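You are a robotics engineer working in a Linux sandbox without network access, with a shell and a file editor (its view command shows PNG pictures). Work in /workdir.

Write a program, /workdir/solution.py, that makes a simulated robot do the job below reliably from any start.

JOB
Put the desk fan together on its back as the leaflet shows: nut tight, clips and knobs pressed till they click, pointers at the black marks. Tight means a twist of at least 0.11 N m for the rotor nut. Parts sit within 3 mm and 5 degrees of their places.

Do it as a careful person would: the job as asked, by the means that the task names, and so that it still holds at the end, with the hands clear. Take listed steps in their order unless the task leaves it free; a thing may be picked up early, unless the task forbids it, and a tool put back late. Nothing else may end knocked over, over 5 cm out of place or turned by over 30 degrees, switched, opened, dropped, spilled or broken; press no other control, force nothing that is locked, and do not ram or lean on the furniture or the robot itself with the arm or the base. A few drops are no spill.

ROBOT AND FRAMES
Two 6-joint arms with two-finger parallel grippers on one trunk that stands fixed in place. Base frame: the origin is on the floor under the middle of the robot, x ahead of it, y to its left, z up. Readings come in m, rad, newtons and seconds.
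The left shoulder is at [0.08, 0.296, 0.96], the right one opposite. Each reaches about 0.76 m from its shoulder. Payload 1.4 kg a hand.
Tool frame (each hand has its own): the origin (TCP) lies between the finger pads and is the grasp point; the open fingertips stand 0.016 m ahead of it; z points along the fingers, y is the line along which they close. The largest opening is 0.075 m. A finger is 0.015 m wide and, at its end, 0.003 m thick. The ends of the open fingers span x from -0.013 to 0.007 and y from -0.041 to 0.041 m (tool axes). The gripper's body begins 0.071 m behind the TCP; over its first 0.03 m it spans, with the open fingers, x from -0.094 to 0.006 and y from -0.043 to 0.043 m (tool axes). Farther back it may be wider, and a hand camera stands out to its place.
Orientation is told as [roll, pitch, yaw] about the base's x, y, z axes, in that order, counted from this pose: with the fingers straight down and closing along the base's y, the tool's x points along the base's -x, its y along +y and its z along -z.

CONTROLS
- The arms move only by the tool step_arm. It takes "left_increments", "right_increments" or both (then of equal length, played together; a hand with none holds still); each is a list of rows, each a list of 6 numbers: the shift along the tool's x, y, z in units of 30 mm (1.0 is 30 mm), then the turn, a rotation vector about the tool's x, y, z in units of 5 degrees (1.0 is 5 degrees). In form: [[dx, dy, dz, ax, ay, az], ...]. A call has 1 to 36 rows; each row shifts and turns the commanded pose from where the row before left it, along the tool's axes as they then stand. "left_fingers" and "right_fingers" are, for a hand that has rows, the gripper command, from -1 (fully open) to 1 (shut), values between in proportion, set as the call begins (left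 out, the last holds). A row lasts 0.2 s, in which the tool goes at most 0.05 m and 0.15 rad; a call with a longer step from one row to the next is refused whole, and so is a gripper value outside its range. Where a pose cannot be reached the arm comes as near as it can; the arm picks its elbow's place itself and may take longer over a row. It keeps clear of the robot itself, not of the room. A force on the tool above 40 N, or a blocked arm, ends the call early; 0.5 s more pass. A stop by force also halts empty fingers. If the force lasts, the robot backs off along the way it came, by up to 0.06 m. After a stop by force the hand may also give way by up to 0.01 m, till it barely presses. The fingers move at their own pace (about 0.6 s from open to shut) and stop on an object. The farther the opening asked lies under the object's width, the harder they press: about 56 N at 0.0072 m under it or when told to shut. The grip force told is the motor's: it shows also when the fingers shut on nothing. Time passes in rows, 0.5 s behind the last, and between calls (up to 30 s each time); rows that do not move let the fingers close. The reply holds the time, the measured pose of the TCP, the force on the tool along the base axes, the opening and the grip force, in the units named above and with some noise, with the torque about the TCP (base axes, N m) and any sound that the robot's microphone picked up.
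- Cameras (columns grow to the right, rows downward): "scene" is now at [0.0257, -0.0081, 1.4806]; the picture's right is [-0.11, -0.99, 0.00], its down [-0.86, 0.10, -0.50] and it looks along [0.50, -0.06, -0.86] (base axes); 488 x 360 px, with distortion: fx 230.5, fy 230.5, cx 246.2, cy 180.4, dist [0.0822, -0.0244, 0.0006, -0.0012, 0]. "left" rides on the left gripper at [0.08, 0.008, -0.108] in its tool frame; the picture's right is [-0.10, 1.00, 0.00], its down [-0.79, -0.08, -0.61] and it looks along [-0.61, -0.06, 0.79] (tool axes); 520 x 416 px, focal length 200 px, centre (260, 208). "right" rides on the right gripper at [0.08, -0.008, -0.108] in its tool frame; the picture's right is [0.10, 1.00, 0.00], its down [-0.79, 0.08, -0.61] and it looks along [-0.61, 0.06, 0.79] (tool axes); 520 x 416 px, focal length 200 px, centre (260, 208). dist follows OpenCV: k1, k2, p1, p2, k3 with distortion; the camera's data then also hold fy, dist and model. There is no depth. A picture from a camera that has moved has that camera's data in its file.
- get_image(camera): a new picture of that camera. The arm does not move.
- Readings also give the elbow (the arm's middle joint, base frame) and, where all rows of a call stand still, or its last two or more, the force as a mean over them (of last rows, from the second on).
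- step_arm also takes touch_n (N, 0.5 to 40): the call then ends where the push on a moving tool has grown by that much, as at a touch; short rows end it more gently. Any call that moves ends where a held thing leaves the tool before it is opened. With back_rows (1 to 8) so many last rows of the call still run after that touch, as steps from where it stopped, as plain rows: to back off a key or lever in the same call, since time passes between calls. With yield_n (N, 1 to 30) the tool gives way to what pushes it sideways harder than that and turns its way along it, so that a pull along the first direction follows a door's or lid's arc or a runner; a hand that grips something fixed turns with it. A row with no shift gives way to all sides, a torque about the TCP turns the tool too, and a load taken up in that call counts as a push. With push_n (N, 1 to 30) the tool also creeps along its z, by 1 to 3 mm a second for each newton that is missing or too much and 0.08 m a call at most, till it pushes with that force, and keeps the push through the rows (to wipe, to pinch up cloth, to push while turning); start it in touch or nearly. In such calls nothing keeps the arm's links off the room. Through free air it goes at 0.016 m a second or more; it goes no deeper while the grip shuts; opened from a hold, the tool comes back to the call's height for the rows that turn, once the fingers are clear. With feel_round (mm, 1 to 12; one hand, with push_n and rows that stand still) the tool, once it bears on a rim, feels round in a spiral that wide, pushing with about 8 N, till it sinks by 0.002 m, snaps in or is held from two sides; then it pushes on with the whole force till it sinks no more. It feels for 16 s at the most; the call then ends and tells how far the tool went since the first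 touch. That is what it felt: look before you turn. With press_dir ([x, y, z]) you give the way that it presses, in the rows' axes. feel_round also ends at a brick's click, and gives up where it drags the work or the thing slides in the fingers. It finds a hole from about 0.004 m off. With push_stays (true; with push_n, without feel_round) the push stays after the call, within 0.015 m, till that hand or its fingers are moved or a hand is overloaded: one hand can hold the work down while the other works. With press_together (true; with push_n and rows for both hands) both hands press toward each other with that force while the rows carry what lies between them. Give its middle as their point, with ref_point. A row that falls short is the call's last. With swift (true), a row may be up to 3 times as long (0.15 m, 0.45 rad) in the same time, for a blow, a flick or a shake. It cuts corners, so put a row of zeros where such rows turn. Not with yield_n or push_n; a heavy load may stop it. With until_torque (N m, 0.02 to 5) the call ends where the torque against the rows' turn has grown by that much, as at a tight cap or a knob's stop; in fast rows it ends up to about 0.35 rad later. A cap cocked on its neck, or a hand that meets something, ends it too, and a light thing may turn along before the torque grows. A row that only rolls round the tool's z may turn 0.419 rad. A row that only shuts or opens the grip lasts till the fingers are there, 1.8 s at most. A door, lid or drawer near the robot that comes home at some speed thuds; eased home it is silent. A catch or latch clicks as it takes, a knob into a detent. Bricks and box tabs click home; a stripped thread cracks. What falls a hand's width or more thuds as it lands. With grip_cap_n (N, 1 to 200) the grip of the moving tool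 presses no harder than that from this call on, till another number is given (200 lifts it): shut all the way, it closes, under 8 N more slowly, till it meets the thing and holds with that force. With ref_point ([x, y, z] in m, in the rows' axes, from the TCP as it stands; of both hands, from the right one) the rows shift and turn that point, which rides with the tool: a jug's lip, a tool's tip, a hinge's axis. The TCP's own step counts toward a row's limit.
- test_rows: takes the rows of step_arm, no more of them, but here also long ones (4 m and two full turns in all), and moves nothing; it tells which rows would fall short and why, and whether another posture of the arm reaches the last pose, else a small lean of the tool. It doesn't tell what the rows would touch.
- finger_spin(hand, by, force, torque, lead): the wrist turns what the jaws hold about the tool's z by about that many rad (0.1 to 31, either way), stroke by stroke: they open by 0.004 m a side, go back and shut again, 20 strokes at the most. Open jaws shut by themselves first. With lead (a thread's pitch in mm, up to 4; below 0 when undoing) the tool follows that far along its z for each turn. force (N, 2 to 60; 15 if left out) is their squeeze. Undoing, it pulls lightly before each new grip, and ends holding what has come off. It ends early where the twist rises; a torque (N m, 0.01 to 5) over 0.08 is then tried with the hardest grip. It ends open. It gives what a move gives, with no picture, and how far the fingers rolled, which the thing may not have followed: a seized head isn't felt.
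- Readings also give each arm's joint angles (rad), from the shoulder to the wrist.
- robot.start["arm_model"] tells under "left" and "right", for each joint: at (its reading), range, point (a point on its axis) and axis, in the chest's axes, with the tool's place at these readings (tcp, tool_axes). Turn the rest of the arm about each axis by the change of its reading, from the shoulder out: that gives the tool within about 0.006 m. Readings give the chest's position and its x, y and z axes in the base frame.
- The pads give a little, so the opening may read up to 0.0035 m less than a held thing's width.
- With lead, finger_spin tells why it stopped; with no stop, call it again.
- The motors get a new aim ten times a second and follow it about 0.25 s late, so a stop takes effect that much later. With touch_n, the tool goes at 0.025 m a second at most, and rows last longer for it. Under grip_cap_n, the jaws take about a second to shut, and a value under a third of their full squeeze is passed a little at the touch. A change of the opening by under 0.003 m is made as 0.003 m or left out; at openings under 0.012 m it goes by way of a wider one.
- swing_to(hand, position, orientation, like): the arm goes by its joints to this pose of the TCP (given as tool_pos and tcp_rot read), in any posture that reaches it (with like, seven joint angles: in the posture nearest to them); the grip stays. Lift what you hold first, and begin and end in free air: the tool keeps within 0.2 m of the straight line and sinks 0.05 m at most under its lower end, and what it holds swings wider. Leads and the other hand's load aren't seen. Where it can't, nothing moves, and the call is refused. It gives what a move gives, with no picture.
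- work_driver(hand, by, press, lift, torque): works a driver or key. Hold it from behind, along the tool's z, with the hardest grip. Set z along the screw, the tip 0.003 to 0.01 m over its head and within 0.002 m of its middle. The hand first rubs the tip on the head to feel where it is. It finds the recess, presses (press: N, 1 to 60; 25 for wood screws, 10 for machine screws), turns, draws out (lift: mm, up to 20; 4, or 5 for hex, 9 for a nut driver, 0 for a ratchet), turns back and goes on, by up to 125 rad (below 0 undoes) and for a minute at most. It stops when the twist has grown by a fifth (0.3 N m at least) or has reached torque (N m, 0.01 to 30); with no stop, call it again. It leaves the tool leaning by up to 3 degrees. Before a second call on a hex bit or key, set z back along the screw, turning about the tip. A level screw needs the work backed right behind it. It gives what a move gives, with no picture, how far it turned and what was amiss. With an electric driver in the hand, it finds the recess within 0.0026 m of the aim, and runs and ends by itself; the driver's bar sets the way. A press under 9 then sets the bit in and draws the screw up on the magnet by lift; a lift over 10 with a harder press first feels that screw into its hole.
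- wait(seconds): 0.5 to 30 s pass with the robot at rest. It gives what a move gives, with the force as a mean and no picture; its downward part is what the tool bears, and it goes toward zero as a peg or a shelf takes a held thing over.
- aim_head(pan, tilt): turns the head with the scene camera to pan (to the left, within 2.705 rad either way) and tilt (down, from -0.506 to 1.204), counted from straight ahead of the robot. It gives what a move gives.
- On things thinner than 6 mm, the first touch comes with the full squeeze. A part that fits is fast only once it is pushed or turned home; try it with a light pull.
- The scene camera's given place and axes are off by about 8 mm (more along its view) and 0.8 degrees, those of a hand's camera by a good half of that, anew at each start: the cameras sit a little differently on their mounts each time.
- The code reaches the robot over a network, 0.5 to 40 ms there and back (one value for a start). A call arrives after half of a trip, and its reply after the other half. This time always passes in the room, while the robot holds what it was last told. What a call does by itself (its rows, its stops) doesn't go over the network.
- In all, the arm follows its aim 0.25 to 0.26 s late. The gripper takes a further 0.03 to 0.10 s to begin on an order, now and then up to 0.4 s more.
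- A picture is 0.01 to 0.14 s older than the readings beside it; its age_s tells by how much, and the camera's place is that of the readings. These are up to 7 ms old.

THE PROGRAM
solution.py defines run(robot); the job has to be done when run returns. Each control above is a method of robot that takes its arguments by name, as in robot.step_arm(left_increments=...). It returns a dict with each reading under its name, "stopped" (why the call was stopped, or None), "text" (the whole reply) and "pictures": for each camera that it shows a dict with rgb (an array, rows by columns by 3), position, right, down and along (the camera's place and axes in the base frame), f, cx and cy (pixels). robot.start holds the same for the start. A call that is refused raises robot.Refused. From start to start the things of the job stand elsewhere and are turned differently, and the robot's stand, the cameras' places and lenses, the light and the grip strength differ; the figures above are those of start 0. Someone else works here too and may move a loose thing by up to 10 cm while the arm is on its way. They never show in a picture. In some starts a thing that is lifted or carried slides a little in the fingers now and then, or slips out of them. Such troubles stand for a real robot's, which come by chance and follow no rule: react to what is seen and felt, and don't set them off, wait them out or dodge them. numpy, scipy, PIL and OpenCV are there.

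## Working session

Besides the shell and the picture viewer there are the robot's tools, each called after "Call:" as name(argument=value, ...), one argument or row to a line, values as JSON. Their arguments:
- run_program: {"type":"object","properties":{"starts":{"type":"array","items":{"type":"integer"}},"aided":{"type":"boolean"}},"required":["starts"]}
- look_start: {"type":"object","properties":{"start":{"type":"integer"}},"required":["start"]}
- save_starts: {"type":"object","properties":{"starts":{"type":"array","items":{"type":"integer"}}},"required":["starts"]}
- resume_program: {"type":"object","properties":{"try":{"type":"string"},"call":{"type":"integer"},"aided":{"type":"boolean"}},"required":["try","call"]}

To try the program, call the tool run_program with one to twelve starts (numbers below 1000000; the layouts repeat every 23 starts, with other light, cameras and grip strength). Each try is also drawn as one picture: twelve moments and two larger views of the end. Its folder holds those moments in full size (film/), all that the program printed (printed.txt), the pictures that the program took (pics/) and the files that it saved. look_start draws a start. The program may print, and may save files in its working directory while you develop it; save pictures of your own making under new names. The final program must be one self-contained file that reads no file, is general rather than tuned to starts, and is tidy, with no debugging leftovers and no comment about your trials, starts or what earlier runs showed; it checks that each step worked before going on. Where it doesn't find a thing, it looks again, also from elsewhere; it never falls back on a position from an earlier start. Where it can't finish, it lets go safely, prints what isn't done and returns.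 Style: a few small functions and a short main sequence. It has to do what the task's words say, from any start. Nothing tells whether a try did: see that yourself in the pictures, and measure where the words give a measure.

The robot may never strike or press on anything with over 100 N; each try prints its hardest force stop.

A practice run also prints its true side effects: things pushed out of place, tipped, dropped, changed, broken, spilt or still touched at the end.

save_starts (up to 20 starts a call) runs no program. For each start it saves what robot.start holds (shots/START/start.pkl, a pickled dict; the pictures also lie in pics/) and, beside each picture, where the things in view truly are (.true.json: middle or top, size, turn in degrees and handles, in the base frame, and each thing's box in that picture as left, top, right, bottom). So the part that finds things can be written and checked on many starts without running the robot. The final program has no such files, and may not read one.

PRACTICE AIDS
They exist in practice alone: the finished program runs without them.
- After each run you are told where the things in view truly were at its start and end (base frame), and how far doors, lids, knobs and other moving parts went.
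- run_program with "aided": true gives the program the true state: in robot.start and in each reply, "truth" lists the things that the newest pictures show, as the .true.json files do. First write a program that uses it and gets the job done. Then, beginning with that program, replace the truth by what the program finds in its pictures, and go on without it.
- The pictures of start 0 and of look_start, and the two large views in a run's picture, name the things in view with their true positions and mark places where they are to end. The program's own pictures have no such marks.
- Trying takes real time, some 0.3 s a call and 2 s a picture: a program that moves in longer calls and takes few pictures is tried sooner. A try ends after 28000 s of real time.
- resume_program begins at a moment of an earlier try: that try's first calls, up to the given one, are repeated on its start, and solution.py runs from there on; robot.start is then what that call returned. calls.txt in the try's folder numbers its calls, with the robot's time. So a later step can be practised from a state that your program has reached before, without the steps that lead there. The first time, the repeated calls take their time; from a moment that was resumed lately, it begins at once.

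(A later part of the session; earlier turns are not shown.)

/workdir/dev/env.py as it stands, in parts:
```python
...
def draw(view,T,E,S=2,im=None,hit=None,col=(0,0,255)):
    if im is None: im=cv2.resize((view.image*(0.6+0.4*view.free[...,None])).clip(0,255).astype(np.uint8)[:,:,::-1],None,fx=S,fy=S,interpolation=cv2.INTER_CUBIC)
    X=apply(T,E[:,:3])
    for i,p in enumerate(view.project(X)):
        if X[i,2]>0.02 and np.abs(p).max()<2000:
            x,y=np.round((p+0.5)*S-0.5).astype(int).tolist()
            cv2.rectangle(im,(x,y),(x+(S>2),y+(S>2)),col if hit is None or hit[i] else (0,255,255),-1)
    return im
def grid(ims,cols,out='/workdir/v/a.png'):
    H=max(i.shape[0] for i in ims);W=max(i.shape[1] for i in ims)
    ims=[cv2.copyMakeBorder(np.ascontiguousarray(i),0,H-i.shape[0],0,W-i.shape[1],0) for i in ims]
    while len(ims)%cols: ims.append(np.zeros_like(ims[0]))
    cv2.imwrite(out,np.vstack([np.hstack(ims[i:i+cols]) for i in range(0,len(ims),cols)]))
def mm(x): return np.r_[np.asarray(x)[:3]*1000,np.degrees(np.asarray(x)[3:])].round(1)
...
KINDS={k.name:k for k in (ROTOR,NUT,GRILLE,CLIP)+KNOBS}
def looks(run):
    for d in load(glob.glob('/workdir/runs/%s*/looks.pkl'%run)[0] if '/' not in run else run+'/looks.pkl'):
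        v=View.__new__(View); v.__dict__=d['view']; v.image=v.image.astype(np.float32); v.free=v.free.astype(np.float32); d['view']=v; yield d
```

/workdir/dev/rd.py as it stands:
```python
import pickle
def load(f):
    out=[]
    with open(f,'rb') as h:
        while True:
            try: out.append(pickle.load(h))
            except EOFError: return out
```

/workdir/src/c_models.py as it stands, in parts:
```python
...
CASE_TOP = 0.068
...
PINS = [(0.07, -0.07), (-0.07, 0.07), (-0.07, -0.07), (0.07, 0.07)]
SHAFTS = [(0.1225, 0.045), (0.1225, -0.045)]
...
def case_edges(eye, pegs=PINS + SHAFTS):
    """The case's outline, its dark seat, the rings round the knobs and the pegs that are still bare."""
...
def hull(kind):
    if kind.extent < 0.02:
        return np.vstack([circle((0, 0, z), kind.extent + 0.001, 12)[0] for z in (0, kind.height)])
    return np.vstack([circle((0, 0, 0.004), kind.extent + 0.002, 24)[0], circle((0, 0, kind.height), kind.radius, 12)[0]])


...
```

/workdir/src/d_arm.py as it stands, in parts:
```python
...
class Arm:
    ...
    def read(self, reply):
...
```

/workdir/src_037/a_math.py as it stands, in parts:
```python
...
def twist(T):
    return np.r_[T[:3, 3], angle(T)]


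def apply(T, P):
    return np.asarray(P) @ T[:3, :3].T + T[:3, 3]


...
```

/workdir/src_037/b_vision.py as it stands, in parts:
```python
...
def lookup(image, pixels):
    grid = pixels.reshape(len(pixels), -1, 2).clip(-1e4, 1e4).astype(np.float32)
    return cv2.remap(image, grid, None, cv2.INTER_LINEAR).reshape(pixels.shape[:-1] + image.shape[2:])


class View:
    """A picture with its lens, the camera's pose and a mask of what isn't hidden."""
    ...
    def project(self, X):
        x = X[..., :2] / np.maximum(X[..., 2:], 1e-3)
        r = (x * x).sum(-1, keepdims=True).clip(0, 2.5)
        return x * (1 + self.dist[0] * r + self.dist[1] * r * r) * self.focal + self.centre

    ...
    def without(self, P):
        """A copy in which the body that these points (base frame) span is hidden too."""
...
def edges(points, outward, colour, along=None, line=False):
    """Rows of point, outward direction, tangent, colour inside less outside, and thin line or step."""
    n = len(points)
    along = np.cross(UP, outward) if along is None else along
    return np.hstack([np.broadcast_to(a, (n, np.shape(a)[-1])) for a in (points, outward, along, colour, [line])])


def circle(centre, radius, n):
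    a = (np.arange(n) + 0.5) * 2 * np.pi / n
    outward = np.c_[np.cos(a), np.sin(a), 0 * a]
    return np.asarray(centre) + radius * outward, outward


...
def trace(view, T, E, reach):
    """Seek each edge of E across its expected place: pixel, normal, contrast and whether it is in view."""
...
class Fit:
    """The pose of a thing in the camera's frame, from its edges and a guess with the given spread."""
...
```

View /workdir/v/a.png

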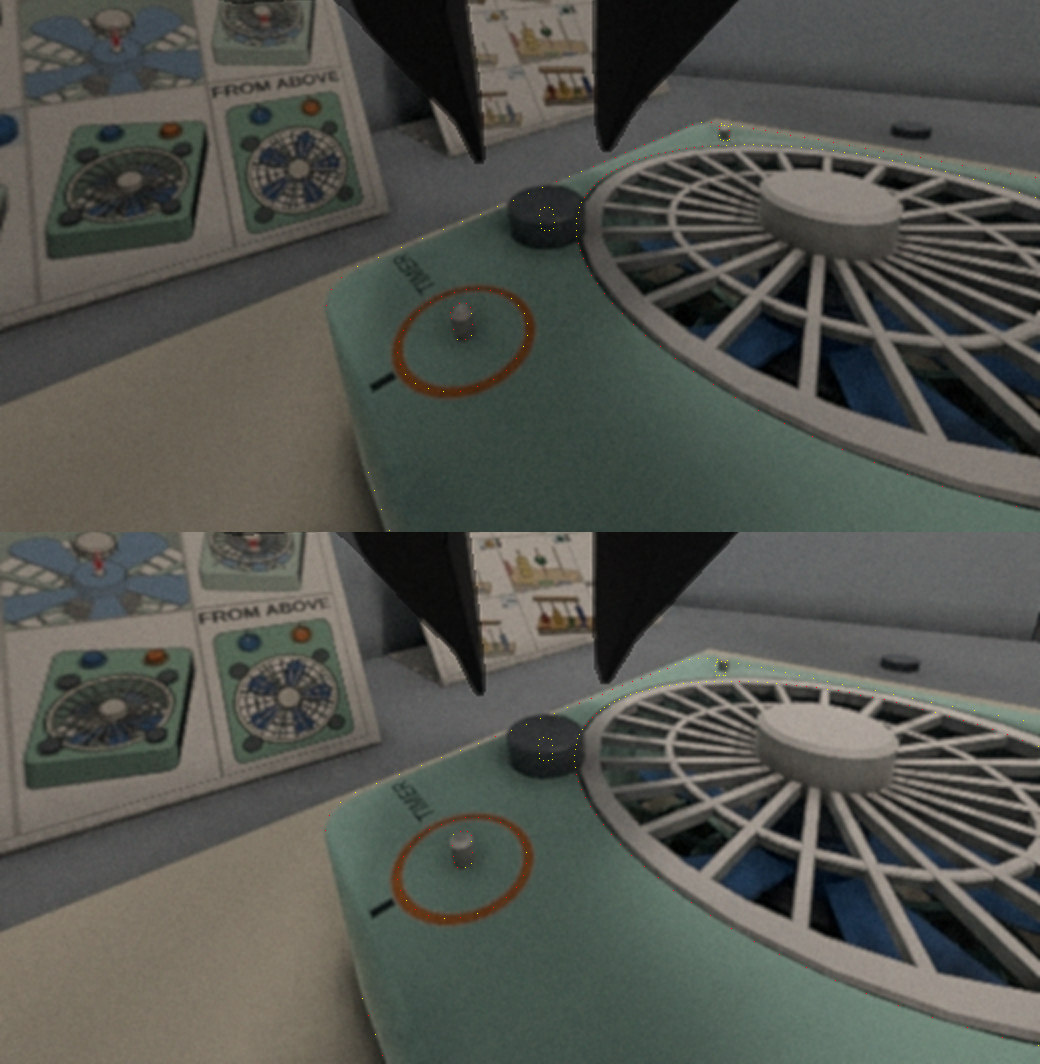

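```bash
cd /workdir && cat > /tmp/shares.py <<'E'
exec(open('/workdir/dev/env.py').read())
out=[]
for run in sorted(glob.glob('/workdir/runs/038*')):
    sh=[]
    for d in looks(run):
        v=d['view']
        if not v.sighted or d['n']>600: continue
        c=v; pegs=PINS+SHAFTS
        for name,T in d['fitted']:
            k=KINDS[name]
            if k.extent<0.02 and T[2,3]>0.06: c=c.without(apply(d['case']@T,hull(k))); pegs=[p for p in pegs if norm(p-T[:2,3])>0.01]
        if d['kind']: c=c.without(apply(d['tool']@d['held'],hull(KINDS[d['kind']])))
        g=inv(v.pose)@d['case']
        f=Fit(c,g,lambda e:case_edges(e,pegs),[0.001,0.001,0.001,0.003,0.003,0.003],(2,))
        sh.append((round(f.share,2),d['n'],f.count)); out.append((run,d['n'],f.share,c.__dict__,f.pose,f.edges,f.hit))
    sh.sort(); print(run[-8:],len(sh),'median',sh[len(sh)//2][0],sh[:6])
out.sort(key=lambda o:o[2]); pickle.dump(out[:60],open('/tmp/low.pkl','wb'))
E
python /tmp/shares.py
```

```text
Still running in the background as job /tmp/bash_jobs.1000/9e0a73e3c4b1 (pid 7135).
```

```bash
cd /workdir && cat /tmp/bash_jobs.1000/9e0a73e3c4b1/stdout; nproc; uptime; ps aux --sort=-%cpu | head -5 | cut -c1-150; free -g
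```

```text
2
 06:28:28 up  4:04,  0 users,  load average: 4.23, 3.91, 3.20
USER       PID %CPU %MEM    VSZ   RSS TTY      STAT START   TIME COMMAND
agent     7161 28.2  0.0   7112  2308 ?        R    06:28   0:05 ps aux --sort=-%cpu
root        51  7.3  0.0      0     0 ?        R    02:24  18:01 [kswapd0]
agent     7162  1.9  0.0   7696   400 ?        S    06:28   0:00 head -5
               total        used        free      shared  buff/cache   available
Mem:               3           3           0           0           0           0
Swap:              0           0           0
```

```bash
kill -- -$(cat /tmp/bash_jobs.1000/9e0a73e3c4b1/pid); sleep 3; cd /workdir; sed -i 's/; out.append((run,d\[.n.\],f.share,c.__dict__,f.pose,f.edges,f.hit))//; /^out.sort/d' /tmp/shares.py; timeout 300 python -u /tmp/shares.py; df -h /workdir | tail -1
```

```text
_start10 123 median 0.86 [(np.float64(0.6), 414, np.int64(124)), (np.float64(0.67), 55, np.int64(158)), (np.float64(0.68), 38, np.int64(69)), (np.float64(0.69), 559, np.int64(103)), (np.float64(0.69), 568, np.int64(101)), (np.float64(0.7), 546, np.int64(101))]
_start14 144 median 0.86 [(np.float64(0.57), 71, np.int64(78)), (np.float64(0.59), 348, np.int64(105)), (np.float64(0.6), 334, np.int64(110)), (np.float64(0.61), 336, np.int64(111)), (np.float64(0.63), 293, np.int64(203)), (np.float64(0.64), 525, np.int64(92))]
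_start23 106 median 0.9 [(np.float64(0.57), 363, np.int64(87)), (np.float64(0.66), 343, np.int64(196)), (np.float64(0.68), 409, np.int64(54)), (np.float64(0.72), 309, np.int64(168)), (np.float64(0.72), 387, np.int64(116)), (np.float64(0.72), 435, np.int64(94))]
_start24 113 median 0.88 [(np.float64(0.63), 503, np.int64(116)), (np.float64(0.66), 512, np.int64(92)), (np.float64(0.66), 523, np.int64(94)), (np.float64(0.67), 344, np.int64(211)), (np.float64(0.69), 501, np.int64(94)), (np.float64(0.71), 62, np.int64(155))]
_start25 114 median 0.9 [(np.float64(0.56), 452, np.int64(103)), (np.float64(0.59), 57, np.int64(137)), (np.float64(0.68), 383, np.int64(88)), (np.float64(0.68), 491, np.int64(100)), (np.float64(0.69), 454, np.int64(54)), (np.float64(0.7), 319, np.int64(218))]
_start26 100 median 0.89 [(np.float64(0.61), 57, np.int64(133)), (np.float64(0.68), 442, np.int64(112)), (np.float64(0.69), 66, np.int64(81)), (np.float64(0.75), 284, np.int64(246)), (np.float64(0.76), 54, np.int64(179)), (np.float64(0.76), 295, np.int64(133))]
_start27 100 median 0.87 [(np.float64(0.64), 42, np.int64(78)), (np.float64(0.64), 455, np.int64(89)), (np.float64(0.65), 62, np.int64(152)), (np.float64(0.65), 294, np.int64(216)), (np.float64(0.65), 453, np.int64(86)), (np.float64(0.67), 305, np.int64(129))]
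_start28 106 median 0.93 [(np.float64(0.68), 477, np.int64(84)), (np.float64(0.74), 438, np.int64(119)), (np.float64(0.75), 344, np.int64(234)), (np.float64(0.75), 358, np.int64(121)), (np.float64(0.77), 504, np.int64(116)), (np.float64(0.78), 355, np.int64(139))]
_start29 111 median 0.87 [(np.float64(0.61), 42, np.int64(80)), (np.float64(0.63), 61, np.int64(157)), (np.float64(0.65), 426, np.int64(81)), (np.float64(0.67), 416, np.int64(93)), (np.float64(0.69), 414, np.int64(97)), (np.float64(0.71), 314, np.int64(241))]
_start30 118 median 0.89 [(np.float64(0.67), 359, np.int64(118)), (np.float64(0.69), 326, np.int64(239)), (np.float64(0.71), 426, np.int64(205)), (np.float64(0.71), 427, np.int64(204)), (np.float64(0.72), 353, np.int64(126)), (np.float64(0.73), 61, np.int64(175))]
_start31 149 median 0.85 [(np.float64(0.56), 360, np.int64(111)), (np.float64(0.57), 339, np.int64(98)), (np.float64(0.57), 391, np.int64(117)), (np.float64(0.59), 373, np.int64(119)), (np.float64(0.61), 61, np.int64(144)), (np.float64(0.61), 309, np.int64(207))]
_start32 127 median 0.92 [(np.float64(0.59), 66, np.int64(132)), (np.float64(0.68), 63, np.int64(162)), (np.float64(0.7), 317, np.int64(217)), (np.float64(0.7), 534, np.int64(97)), (np.float64(0.74), 464, np.int64(127)), (np.float64(0.74), 504, np.int64(129))]
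/dev/vda        252G   15G   67G  18% /
```

```bash
cd /workdir && cat > dev/casefit.py <<'E'
exec(open('/workdir/dev/env.py').read())
def cleared(d):
    v=d['view']; c=v; pegs=PINS+SHAFTS
    for name,T in d['fitted']:
        k=KINDS[name]
        if k.extent<0.02 and T[2,3]>0.06: c=c.without(apply(d['case']@T,hull(k))); pegs=[p for p in pegs if norm(p-T[:2,3])>0.01]
    if d['kind']: c=c.without(apply(d['tool']@d['held'],hull(KINDS[d['kind']])))
    return c,pegs
if __name__=='__main__':
  ims=[]
  for a in sys.argv[1:]:
    run,ns=a.split(':'); ns=[int(n) for n in ns.split(',')]
    for d in looks(run):
        if d['n'] in ns:
            c,pegs=cleared(d); g=inv(c.pose)@d['case']
            f=Fit(c,g,lambda e:case_edges(e,pegs),[0.001,0.001,0.001,0.003,0.003,0.003],(2,))
            f2=Fit(c,g,lambda e:case_edges(e,pegs),[0.01,0.01,0.01,0.03,0.03,0.03],(5,3,2,2))
            print(run,d['n'],f.count,round(f.share,2),f2.count,round(f2.share,2),mm(twist(inv(g)@f2.pose)))
            c.image=c.image*min(2,200/np.percentile(c.image,97))
            ims.append(cv2.resize(draw(c,f.pose,f.edges,3,hit=f.hit)[::-1,::-1][400:],None,fx=0.55,fy=0.55,interpolation=cv2.INTER_AREA))
        if d['n']>max(ns): break
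  grid(ims,2)
E
python dev/casefit.py 038_start14:71,348 038_start23:363 038_start25:57,452 038_start31:339
```

```text
038_start14 71 78 0.57 80 0.58 [-0.2  0.1  0.2 -0.1  0.1 -0.1]
038_start14 348 105 0.59 119 0.66 [-0.8 -1.5 -0.5 -0.7  0.2  0.4]
038_start23 363 87 0.57 117 0.75 [ 0.   0.3  0.   0.1 -0.  -1.5]
038_start25 57 137 0.59 164 0.71 [ 0.1 -0.   0.  -0.  -0.1 -0.8]
038_start25 452 103 0.56 105 0.56 [ 1.7  0.6 -1.7  0.4 -1.  -0.1]
038_start31 339 98 0.57 99 0.57 [-0.4 -0.6 -0.2 -0.2  0.1  0.2]
```

View /workdir/v/a.png

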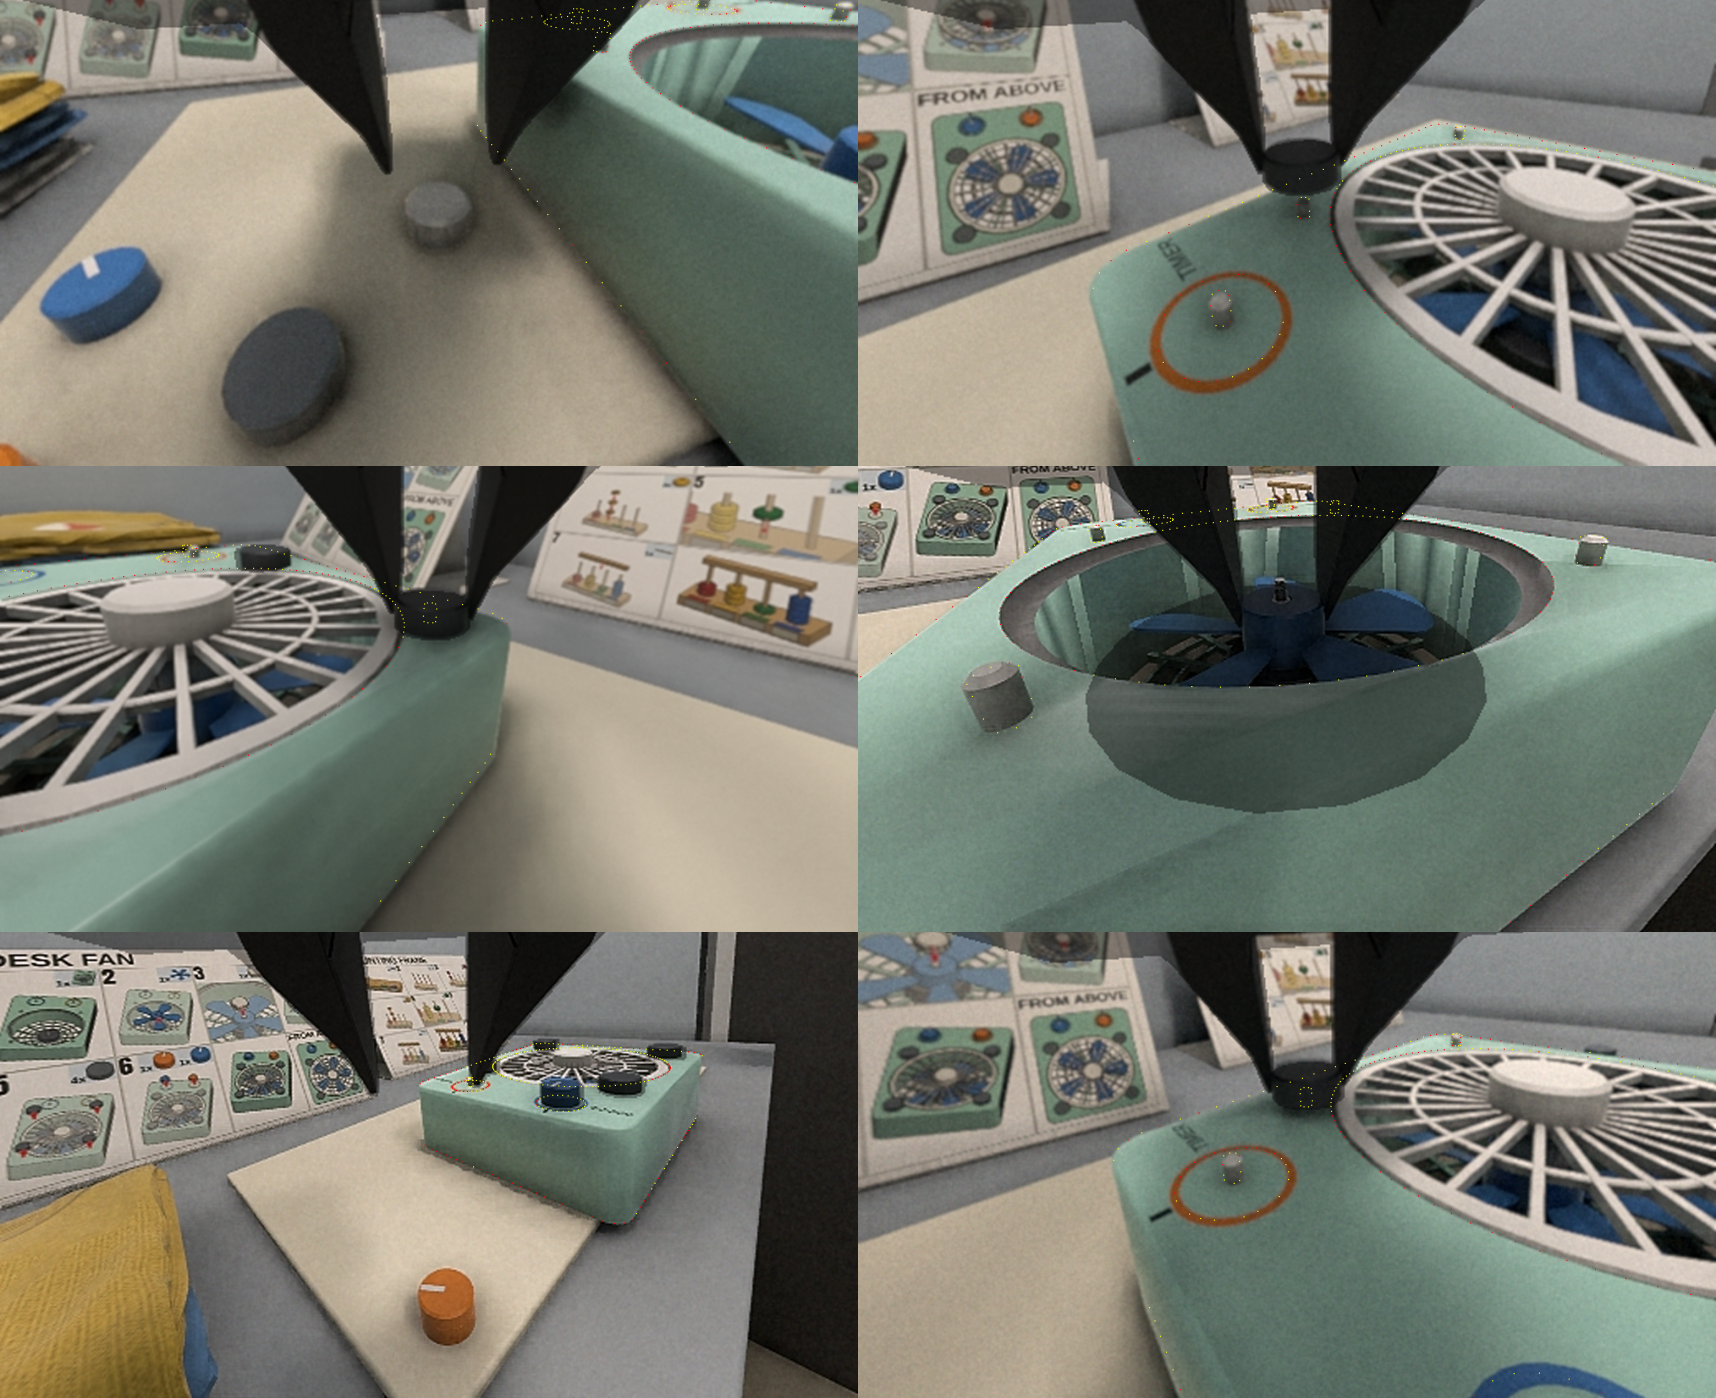

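```bash
cd /workdir && cat > /tmp/mk.py <<'E'
__name__='x'
exec(open('/workdir/dev/casefit.py').read())
f=open('/tmp/closeviews.pkl','wb'); n=0
for run in ['038_start14','038_start31','038_start25','038_start10','038_start23','038_start29']:
    for i,d in enumerate(looks(run)):
        if d['view'].sighted and d['n']<600 and len(d['fitted'])>=3 and d['tool'][2,3]<0.875 and d['tool'][2,3]>0.82 and i%2:
            c,pegs=cleared(d); dd=dict(c.__dict__); dd['image']=dd['image'].astype(np.float16); dd['free']=dd['free'].astype(np.uint8)
            pickle.dump((run,d['n'],dd,d['case'],pegs,np.degrees(np.arccos(-d['tool'][2,2]))),f); n+=1
print(n)
E
python /tmp/mk.py; cat > /tmp/cls.py <<'E'
exec(open('/workdir/dev/env.py').read())
def data():
    for run,n,dd,case,pegs,tilt in load('/tmp/closeviews.pkl'):
        v=View.__new__(View); v.__dict__=dd; v.image=v.image.astype(np.float32); v.free=v.free.astype(np.float32); yield run,n,v,case,pegs,tilt
if __name__=='__main__':
  from collections import defaultdict
  H=defaultdict(list); prof=defaultdict(list)
  for run,n,v,case,pegs,tilt in data():
    f=Fit(v,inv(v.pose)@case,lambda e:case_edges(e,pegs),[0.003,0.003,0.003,0.01,0.01,0.01],(3,2,2))
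    E=f.edges; eye=inv(f.pose)[:3,3]; px,nn,con,seen=trace(v,f.pose,E,2)
    miss=((v.project(apply(f.pose,E[:,:3]))-px)*nn).sum(1)
    near=((eye-E[:,:3])*E[:,3:6]).sum(1)>0; i=np.arange(len(E)); d=norm(E[:,:3]-eye,axis=1)
    cl={'top':(i<112)&(E[:,2]>0.03),'bottom':(i<112)&(E[:,2]<0.03),'seat near':(i>=112)&(i<232)&near,'seat far':(i>=112)&(i<232)&~near,'blue close':(i>=232)&(i<260)&(d<0.14),'blue far':(i>=232)&(i<260)&(d>=0.14),'orange close':(i>=260)&(i<288)&(d<0.14),'orange far':(i>=260)&(i<288)&(d>=0.14),'pegs':i>=288}
    for k,m in cl.items(): H[k,tilt>30]+=list(zip(f.hit[m&seen],con[m&seen]>0,miss[m&seen]))
    for j,s in enumerate(SHAFTS):
        if norm(eye-[*s,CASE_TOP])<0.13 and s in pegs:
            rs=np.arange(0.014,0.0221,0.0005); P=np.array([circle((*s,CASE_TOP),r,36)[0] for r in rs]); pix=v.project(apply(f.pose,P)); ok=lookup(v.free,pix).min(0)>0.99
            if ok.sum()>10: c=lookup(v.image,pix)[:,ok].mean(1); prof[j].append(c/c[0,1]*100)
  for k in sorted(H):
    a=np.array(H[k],float)
    if len(a): print(k,len(a),'hit %.2f peak %.2f'%tuple(a[:,:2].mean(0)),'miss',np.percentile(a[a[:,1]>0,2],[25,50,75]).round(2))
  for j in prof: print(j,len(prof[j])); print(np.c_[rs*1000,np.mean(prof[j],0).round()].T)
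E
python /tmp/cls.py
```

```text
156
('blue close', np.False_) 109 hit 0.73 peak 0.91 miss [-0.54 -0.07  0.06]
('blue close', np.True_) 291 hit 0.51 peak 0.74 miss [-0.54 -0.07  0.08]
('blue far', np.False_) 688 hit 0.89 peak 0.96 miss [-0.13 -0.03  0.08]
('blue far', np.True_) 316 hit 0.68 peak 0.84 miss [-0.51 -0.26 -0.07]
('bottom', np.False_) 1641 hit 0.59 peak 0.86 miss [-0.5   0.02  0.5 ]
('bottom', np.True_) 279 hit 0.54 peak 0.73 miss [-0.73 -0.22  0.01]
('orange close', np.False_) 75 hit 0.64 peak 0.92 miss [-0.64 -0.31 -0.  ]
('orange close', np.True_) 702 hit 0.66 peak 0.96 miss [-0.76 -0.31  0.02]
('orange far', np.False_) 771 hit 0.93 peak 0.98 miss [-0.27 -0.02  0.15]
('orange far', np.True_) 1490 hit 0.90 peak 0.93 miss [-0.18 -0.07  0.01]
('pegs', np.False_) 730 hit 0.79 peak 0.95 miss [-0.12  0.13  0.5 ]
('pegs', np.True_) 2057 hit 0.57 peak 0.73 miss [-0.17  0.13  0.54]
('seat far', np.False_) 2551 hit 0.88 peak 0.98 miss [-0.32 -0.13 -0.03]
('seat far', np.True_) 4124 hit 0.84 peak 0.92 miss [-0.26 -0.11  0.01]
('seat near', np.False_) 1738 hit 0.97 peak 1.00 miss [-0.15 -0.05  0.03]
('seat near', np.True_) 962 hit 1.00 peak 1.00 miss [-0.1  -0.03  0.06]
('top', np.False_) 2339 hit 0.81 peak 0.99 miss [0.02 0.28 0.62]
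('top', np.True_) 3267 hit 0.87 peak 0.98 miss [0.04 0.28 0.57]
1 25
[[ 14.   14.5  15.   15.5  16.   16.5  17.   17.5  18.   18.5  19.   19.5  20.   20.5  21.   21.5  22. ]
 [ 83.   83.   84.   87.   92.   95.   97.   98.   99.   99.   97.   96.   93.   89.   86.   85.   85. ]
 [100.  100.   99.   98.   93.   83.   71.   63.   60.   62.   69.   81.   92.   99.  101.  102.  103. ]
 [ 91.   91.   90.   88.   81.   66.   49.   35.   31.   34.   46.   64.   79.   88.   91.   93.   93. ]]
0 4
[[ 14.   14.5  15.   15.5  16.   16.5  17.   17.5  18.   18.5  19.   19.5  20.   20.5  21.   21.5  22. ]
 [ 85.   84.   84.   85.   82.   53.   39.   37.   36.   37.   46.   75.   85.   86.   86.   86.   87. ]
 [100.  100.   99.  100.   97.   71.   58.   57.   56.   56.   64.   91.  100.  101.  102.  102.  102. ]
 [ 91.   91.   91.   93.   97.   83.   78.   80.   80.   77.   78.   93.   95.   93.   93.   93.   93. ]]
```

```bash
cd /workdir && cat > /tmp/cmp.py <<'E'
__name__='x'
exec(open('/tmp/cls.py').read())
old=case_edges
def ring(centre, colour, eye):
    points, outward = circle((*centre, CASE_TOP), 0.01775, 28)
    sight = points - eye
    wide = norm(np.cross(sight, outward), axis=1) / (sight ** 2).sum(1) > W
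    return np.vstack([edges(points[~wide], outward[~wide], colour, line=True)] + [edges(points[wide] + 0.00128 * side * outward[wide], side * outward[wide], colour) for side in (1, -1)])
def new(eye,pegs):
    E=old(eye,pegs)
    return np.vstack([E[:232],ring(SHAFTS[0],[-0.5,-0.5,0.1],eye),ring(SHAFTS[1],[0.3,-0.5,-0.5],eye),E[288:]])
D=list(data())
for W in (None,5,6,7):
    sh=[];dd=[]
    for run,n,v,case,pegs,tilt in D:
        g=inv(v.pose)@case
        f=Fit(v,g,lambda e:(new if W else old)(e,pegs),[0.003,0.003,0.003,0.01,0.01,0.01],(8,5,3,2))
        sh.append(f.share); dd.append(mm(twist(inv(g)@f.pose)))
    print(W,np.percentile(sh,[0,3,10,25,50]).round(2),np.std(dd,0).round(2))
E
python /tmp/cmp.py
```

```text
None [0.48 0.6  0.69 0.79 0.84] [0.27 0.35 0.42 0.12 0.16 0.16]
5 [0.57 0.62 0.7  0.79 0.85] [0.29 0.42 0.39 0.16 0.16 0.24]
6 [0.57 0.61 0.71 0.79 0.85] [0.28 0.41 0.39 0.16 0.16 0.24]
7 [0.56 0.59 0.71 0.79 0.84] [0.29 0.41 0.42 0.16 0.18 0.24]
```

```bash
cd /workdir && ls && wc -l src/* && cat src/a_*.py src/b_*.py
```

```text
dev
pics
runs
shots
solution.py
src
src_032
src_037
src_old
start0
v
   70 src/a_math.py
  157 src/b_vision.py
  260 src/c_models.py
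  194 src/d_arm.py
  125 src/e_bench.py
  120 src/f_plan.py
  311 src/g_hands.py
  233 src/h_steps.py
 1470 total
import copy
from collections import namedtuple
from itertools import product, takewhile

import cv2
import numpy as np
from numpy.lib.stride_tricks import sliding_window_view
from numpy.linalg import inv, norm
from scipy.spatial.transform import Rotation

UP = np.array([0.0, 0.0, 1.0])
DOWN = np.diag([-1.0, 1.0, -1.0])


def pose(R=None, p=(0, 0, 0)):
    T = np.eye(4)
    if R is not None:
        T[:3, :3] = R
    T[:3, 3] = p
    return T


def turn(vector):
    return cv2.Rodrigues(np.asarray(vector, float))[0]


def angle(R):
    return Rotation.from_matrix(R[:3, :3]).as_rotvec()


def upright(p, yaw=0.0):
    return pose(turn(yaw * UP), p)


def shift(p):
    return pose(None, p)


def nudge(x):
    return pose(turn(x[3:]), x[:3])


def twist(T):
    return np.r_[T[:3, 3], angle(T)]


def apply(T, P):
    return np.asarray(P) @ T[:3, :3].T + T[:3, 3]


def gap_to(A, B):
    """Shift and turn from pose A to pose B, in the base's axes."""
    return np.r_[B[:3, 3] - A[:3, 3], angle(B[:3, :3] @ A[:3, :3].T)]


def moved(T, x):
    return pose(turn(x[3:]) @ T[:3, :3], T[:3, 3] + x[:3])


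def yaw_of(T):
    return np.arctan2(T[1, 0], T[0, 0])


def wrap(a, period=2 * np.pi):
    return (a + period / 2) % period - period / 2


def attitude(heading, tilt):
    """Fingers leaning forward by tilt along the heading, closing level."""
    return turn(heading * UP) @ turn([0, -tilt, 0]) @ DOWN


LIGHT = np.array([0.3, 0.4, 0.3])
MINT = np.array([-0.7, 1.0, -0.3])
BLUE = np.array([-0.9, -0.1, 0.7])
ORANGE = np.array([0.8, -0.3, -0.8])
ANY = np.zeros(3)


def chroma(image):
    """Red against green, blue against green and brightness, all as logarithms."""
    a = np.log(cv2.GaussianBlur(image, (0, 0), 1.0).clip(1))
    return a[..., 0] - a[..., 1], a[..., 2] - a[..., 1], a[..., 1]


def white_balance(image):
    """Gains that bring the grey table, the beige board and the mint case to their colours."""
    u, v, y = chroma(image)
    lit = y > np.log(55)
    count = np.histogram2d(u[lit], v[lit], 140, [[-0.7, 0.7]] * 2)[0].astype(np.float32)
    count = np.log(cv2.GaussianBlur(count, (0, 0), 2.0) + 0.5)
    near = cv2.dilate(count, np.ones((7, 7)))
    score = count + np.roll(near, (-8, 16), (0, 1)) + np.roll(near, (21, 11), (0, 1))
    i, j = np.unravel_index(score.argmax(), score.shape)
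    return np.exp([0.695 - i / 100, 0, 0.695 - j / 100]).astype(np.float32)


def lookup(image, pixels):
    grid = pixels.reshape(len(pixels), -1, 2).clip(-1e4, 1e4).astype(np.float32)
    return cv2.remap(image, grid, None, cv2.INTER_LINEAR).reshape(pixels.shape[:-1] + image.shape[2:])


class View:
    """A picture with its lens, the camera's pose and a mask of what isn't hidden."""

    def __init__(self, picture, gains=1.0):
        self.image = picture["rgb"].astype(np.float32) * gains
        self.focal = np.array([picture["f"], picture.get("fy", picture["f"])])
        self.centre = np.array([picture["cx"], picture["cy"]]) - 0.5
        self.dist = picture.get("dist", np.zeros(5))
        axes = np.array([picture["right"], picture["down"], picture["along"]]).T
        self.pose = pose(turn(angle(axes)), picture["position"])
        self.free = np.ones(self.image.shape[:2], np.float32)

    def project(self, X):
        x = X[..., :2] / np.maximum(X[..., 2:], 1e-3)
        r = (x * x).sum(-1, keepdims=True).clip(0, 2.5)
        return x * (1 + self.dist[0] * r + self.dist[1] * r * r) * self.focal + self.centre

    def pixels(self, P):
        return self.project(apply(inv(self.pose), P))

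    def hide(self, X):
        cv2.fillPoly(self.free, [self.project(X).clip(-2000, 2000).round().astype(np.int32)], 0.0)

    def without(self, P):
        """A copy in which the body that these points (base frame) span is hidden too."""
        other = copy.copy(self)
        X = apply(inv(self.pose), P)
        X[:, 2] = X[:, 2].clip(0.01)
        outline = cv2.convexHull(self.project(X).clip(-9000, 9000).astype(np.int32))
        other.free = cv2.fillPoly(self.free.copy(), [outline], 0.0)
        return other


def edges(points, outward, colour, along=None, line=False):
    """Rows of point, outward direction, tangent, colour inside less outside, and thin line or step."""
    n = len(points)
    along = np.cross(UP, outward) if along is None else along
    return np.hstack([np.broadcast_to(a, (n, np.shape(a)[-1])) for a in (points, outward, along, colour, [line])])


def circle(centre, radius, n):
    a = (np.arange(n) + 0.5) * 2 * np.pi / n
    outward = np.c_[np.cos(a), np.sin(a), 0 * a]
    return np.asarray(centre) + radius * outward, outward


def silhouette(points, outward, profile, eye, colour):
    """The outline of an upright prism whose side is given as (inset, height) pairs."""
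    options = np.stack([points - outward * inset + UP * z for inset, z in profile], 1)
    sight = options - eye
    outermost = np.arctan2(np.einsum("ijk,ik->ij", sight, outward), -sight[..., 2]).argmax(1)
    return edges(options[np.arange(len(points)), outermost], outward, colour)


def cylinder(centre, radius, bottom, top, eye, colour, n=32, m=4):
    """The outline of an upright cylinder."""
    points, outward = circle((*centre, 0), radius, n)
    found = [silhouette(points, outward, [(0, bottom), (0, top)], eye, colour)]
    sight = eye[:2] - centre
    for side in (1, -1):
        a = np.arctan2(sight[1], sight[0]) + side * np.arccos(min(radius / norm(sight), 0.99))
        out = np.array([np.cos(a), np.sin(a), 0])
        heights = bottom + (top - bottom) * (np.arange(m) + 0.5) / m
        found.append(edges(np.r_[centre, 0] + radius * out + np.outer(heights, UP), out, colour, UP))
    return np.vstack(found)


def normals(view, X, outward, along):
    pixel = view.project(X)
    t = view.project(X + 1e-4 * along) - pixel
    t /= norm(t, axis=1, keepdims=True) + 1e-12
    n = np.c_[t[:, 1], -t[:, 0]]
    out = view.project(X + 1e-4 * outward) - pixel
    return pixel, t, n * np.where((n * out).sum(1) < 0, -1, 1)[:, None]


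def trace(view, T, E, reach):
    """Seek each edge of E across its expected place: pixel, normal, contrast and whether it is in view."""
    X = apply(T, E[:, :3])
    pixel, t, n = normals(view, X, E[:, 3:6] @ T[:3, :3].T, E[:, 6:9] @ T[:3, :3].T)
    steps = np.arange(-reach - 3, reach + 3.01, 0.5)
    across = pixel[:, None] + steps[:, None] * n[:, None]
    colours = sum(lookup(view.image, across + k * t[:, None]) for k in (-1, 0, 1)) / 3
    windows = sliding_window_view(colours * np.sqrt(120 / colours.mean((1, 2), keepdims=True).clip(30, 120)), 13, axis=1)
    x = np.arange(-6, 7) / 2
    step = -x * np.exp(-x * x / 1.6)
    line = np.exp(-x * x / 2.4) * (1 - x * x / 1.2)
    line -= line.mean()
    change = np.einsum("ijkl,il->ijk", windows, np.where(E[:, 12:] > 0, line / line.clip(0).sum(), step / step.clip(0).sum()))
    response = np.where(E[:, 9:12].any(1)[:, None], np.einsum("ijk,ik->ij", change, E[:, 9:12]), 0.6 * norm(change, axis=2))
    clear = sliding_window_view(lookup(view.free, across)[:, 3:-3], 7, axis=1).min(2) > 0.99
    steps = steps[6:-6]
    k = (response * clear * np.exp(-0.5 * (steps / reach) ** 2)).argmax(1).clip(1, len(steps) - 2)
    i = np.arange(len(E))
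    a, b, c = response[i, k - 1], response[i, k], response[i, k + 1]
    offset = steps[k] + 0.5 * ((a - c) / np.minimum(2 * (a - 2 * b + c), -1e-6)).clip(-1, 1)
    seen = (X[:, 2] > 0.02) & clear[:, len(steps) // 2]
    peak = seen & clear[i, k] & (b > 4) & (np.maximum(a, c) < 1.1 * b)
    return pixel + offset[:, None] * n, n, b * peak, seen


class Fit:
    """The pose of a thing in the camera's frame, from its edges and a guess with the given spread."""

    def __init__(self, view, guess, model, spread, reaches=(10, 6, 3, 2), start=None):
        T = guess if start is None else start
        prior = inv(spread) if np.ndim(spread) == 2 else np.diag(np.asarray(spread, float) ** -2)
        for reach in reaches:
            E = model(inv(T)[:3, 3])
            pixel, n, contrast, seen = trace(view, T, E, reach)
            for k in range(5):
                X = apply(T, E[:, :3])
                miss = ((view.project(X) - pixel) * n).sum(1)
                depth = X[:, 2:].clip(0.02)
                g = np.c_[n * view.focal, -(n * view.focal * X[:, :2]).sum(1, keepdims=True) / depth] / depth @ T[:3, :3]
                J = np.c_[g, np.cross(E[:, :3], g)]
                scale = max(0.5, reach / 2 * 0.65 ** k)
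                weight = (np.minimum(contrast / 12, 1) / (1 + (miss / scale) ** 2) / max(scale, 0.7)) ** 2
                self.information = J.T @ (J * weight[:, None])
                pull = J.T @ (weight * miss) + prior @ twist(inv(guess) @ T)
                T = T @ nudge(-np.linalg.solve(self.information + prior, pull))
        self.pose, self.edges = T, E
        self.hit = (contrast > 0) & (np.abs(miss) < 0.8)
        self.count = self.hit.sum()
        self.share = self.count / max(seen.sum(), 1)
```

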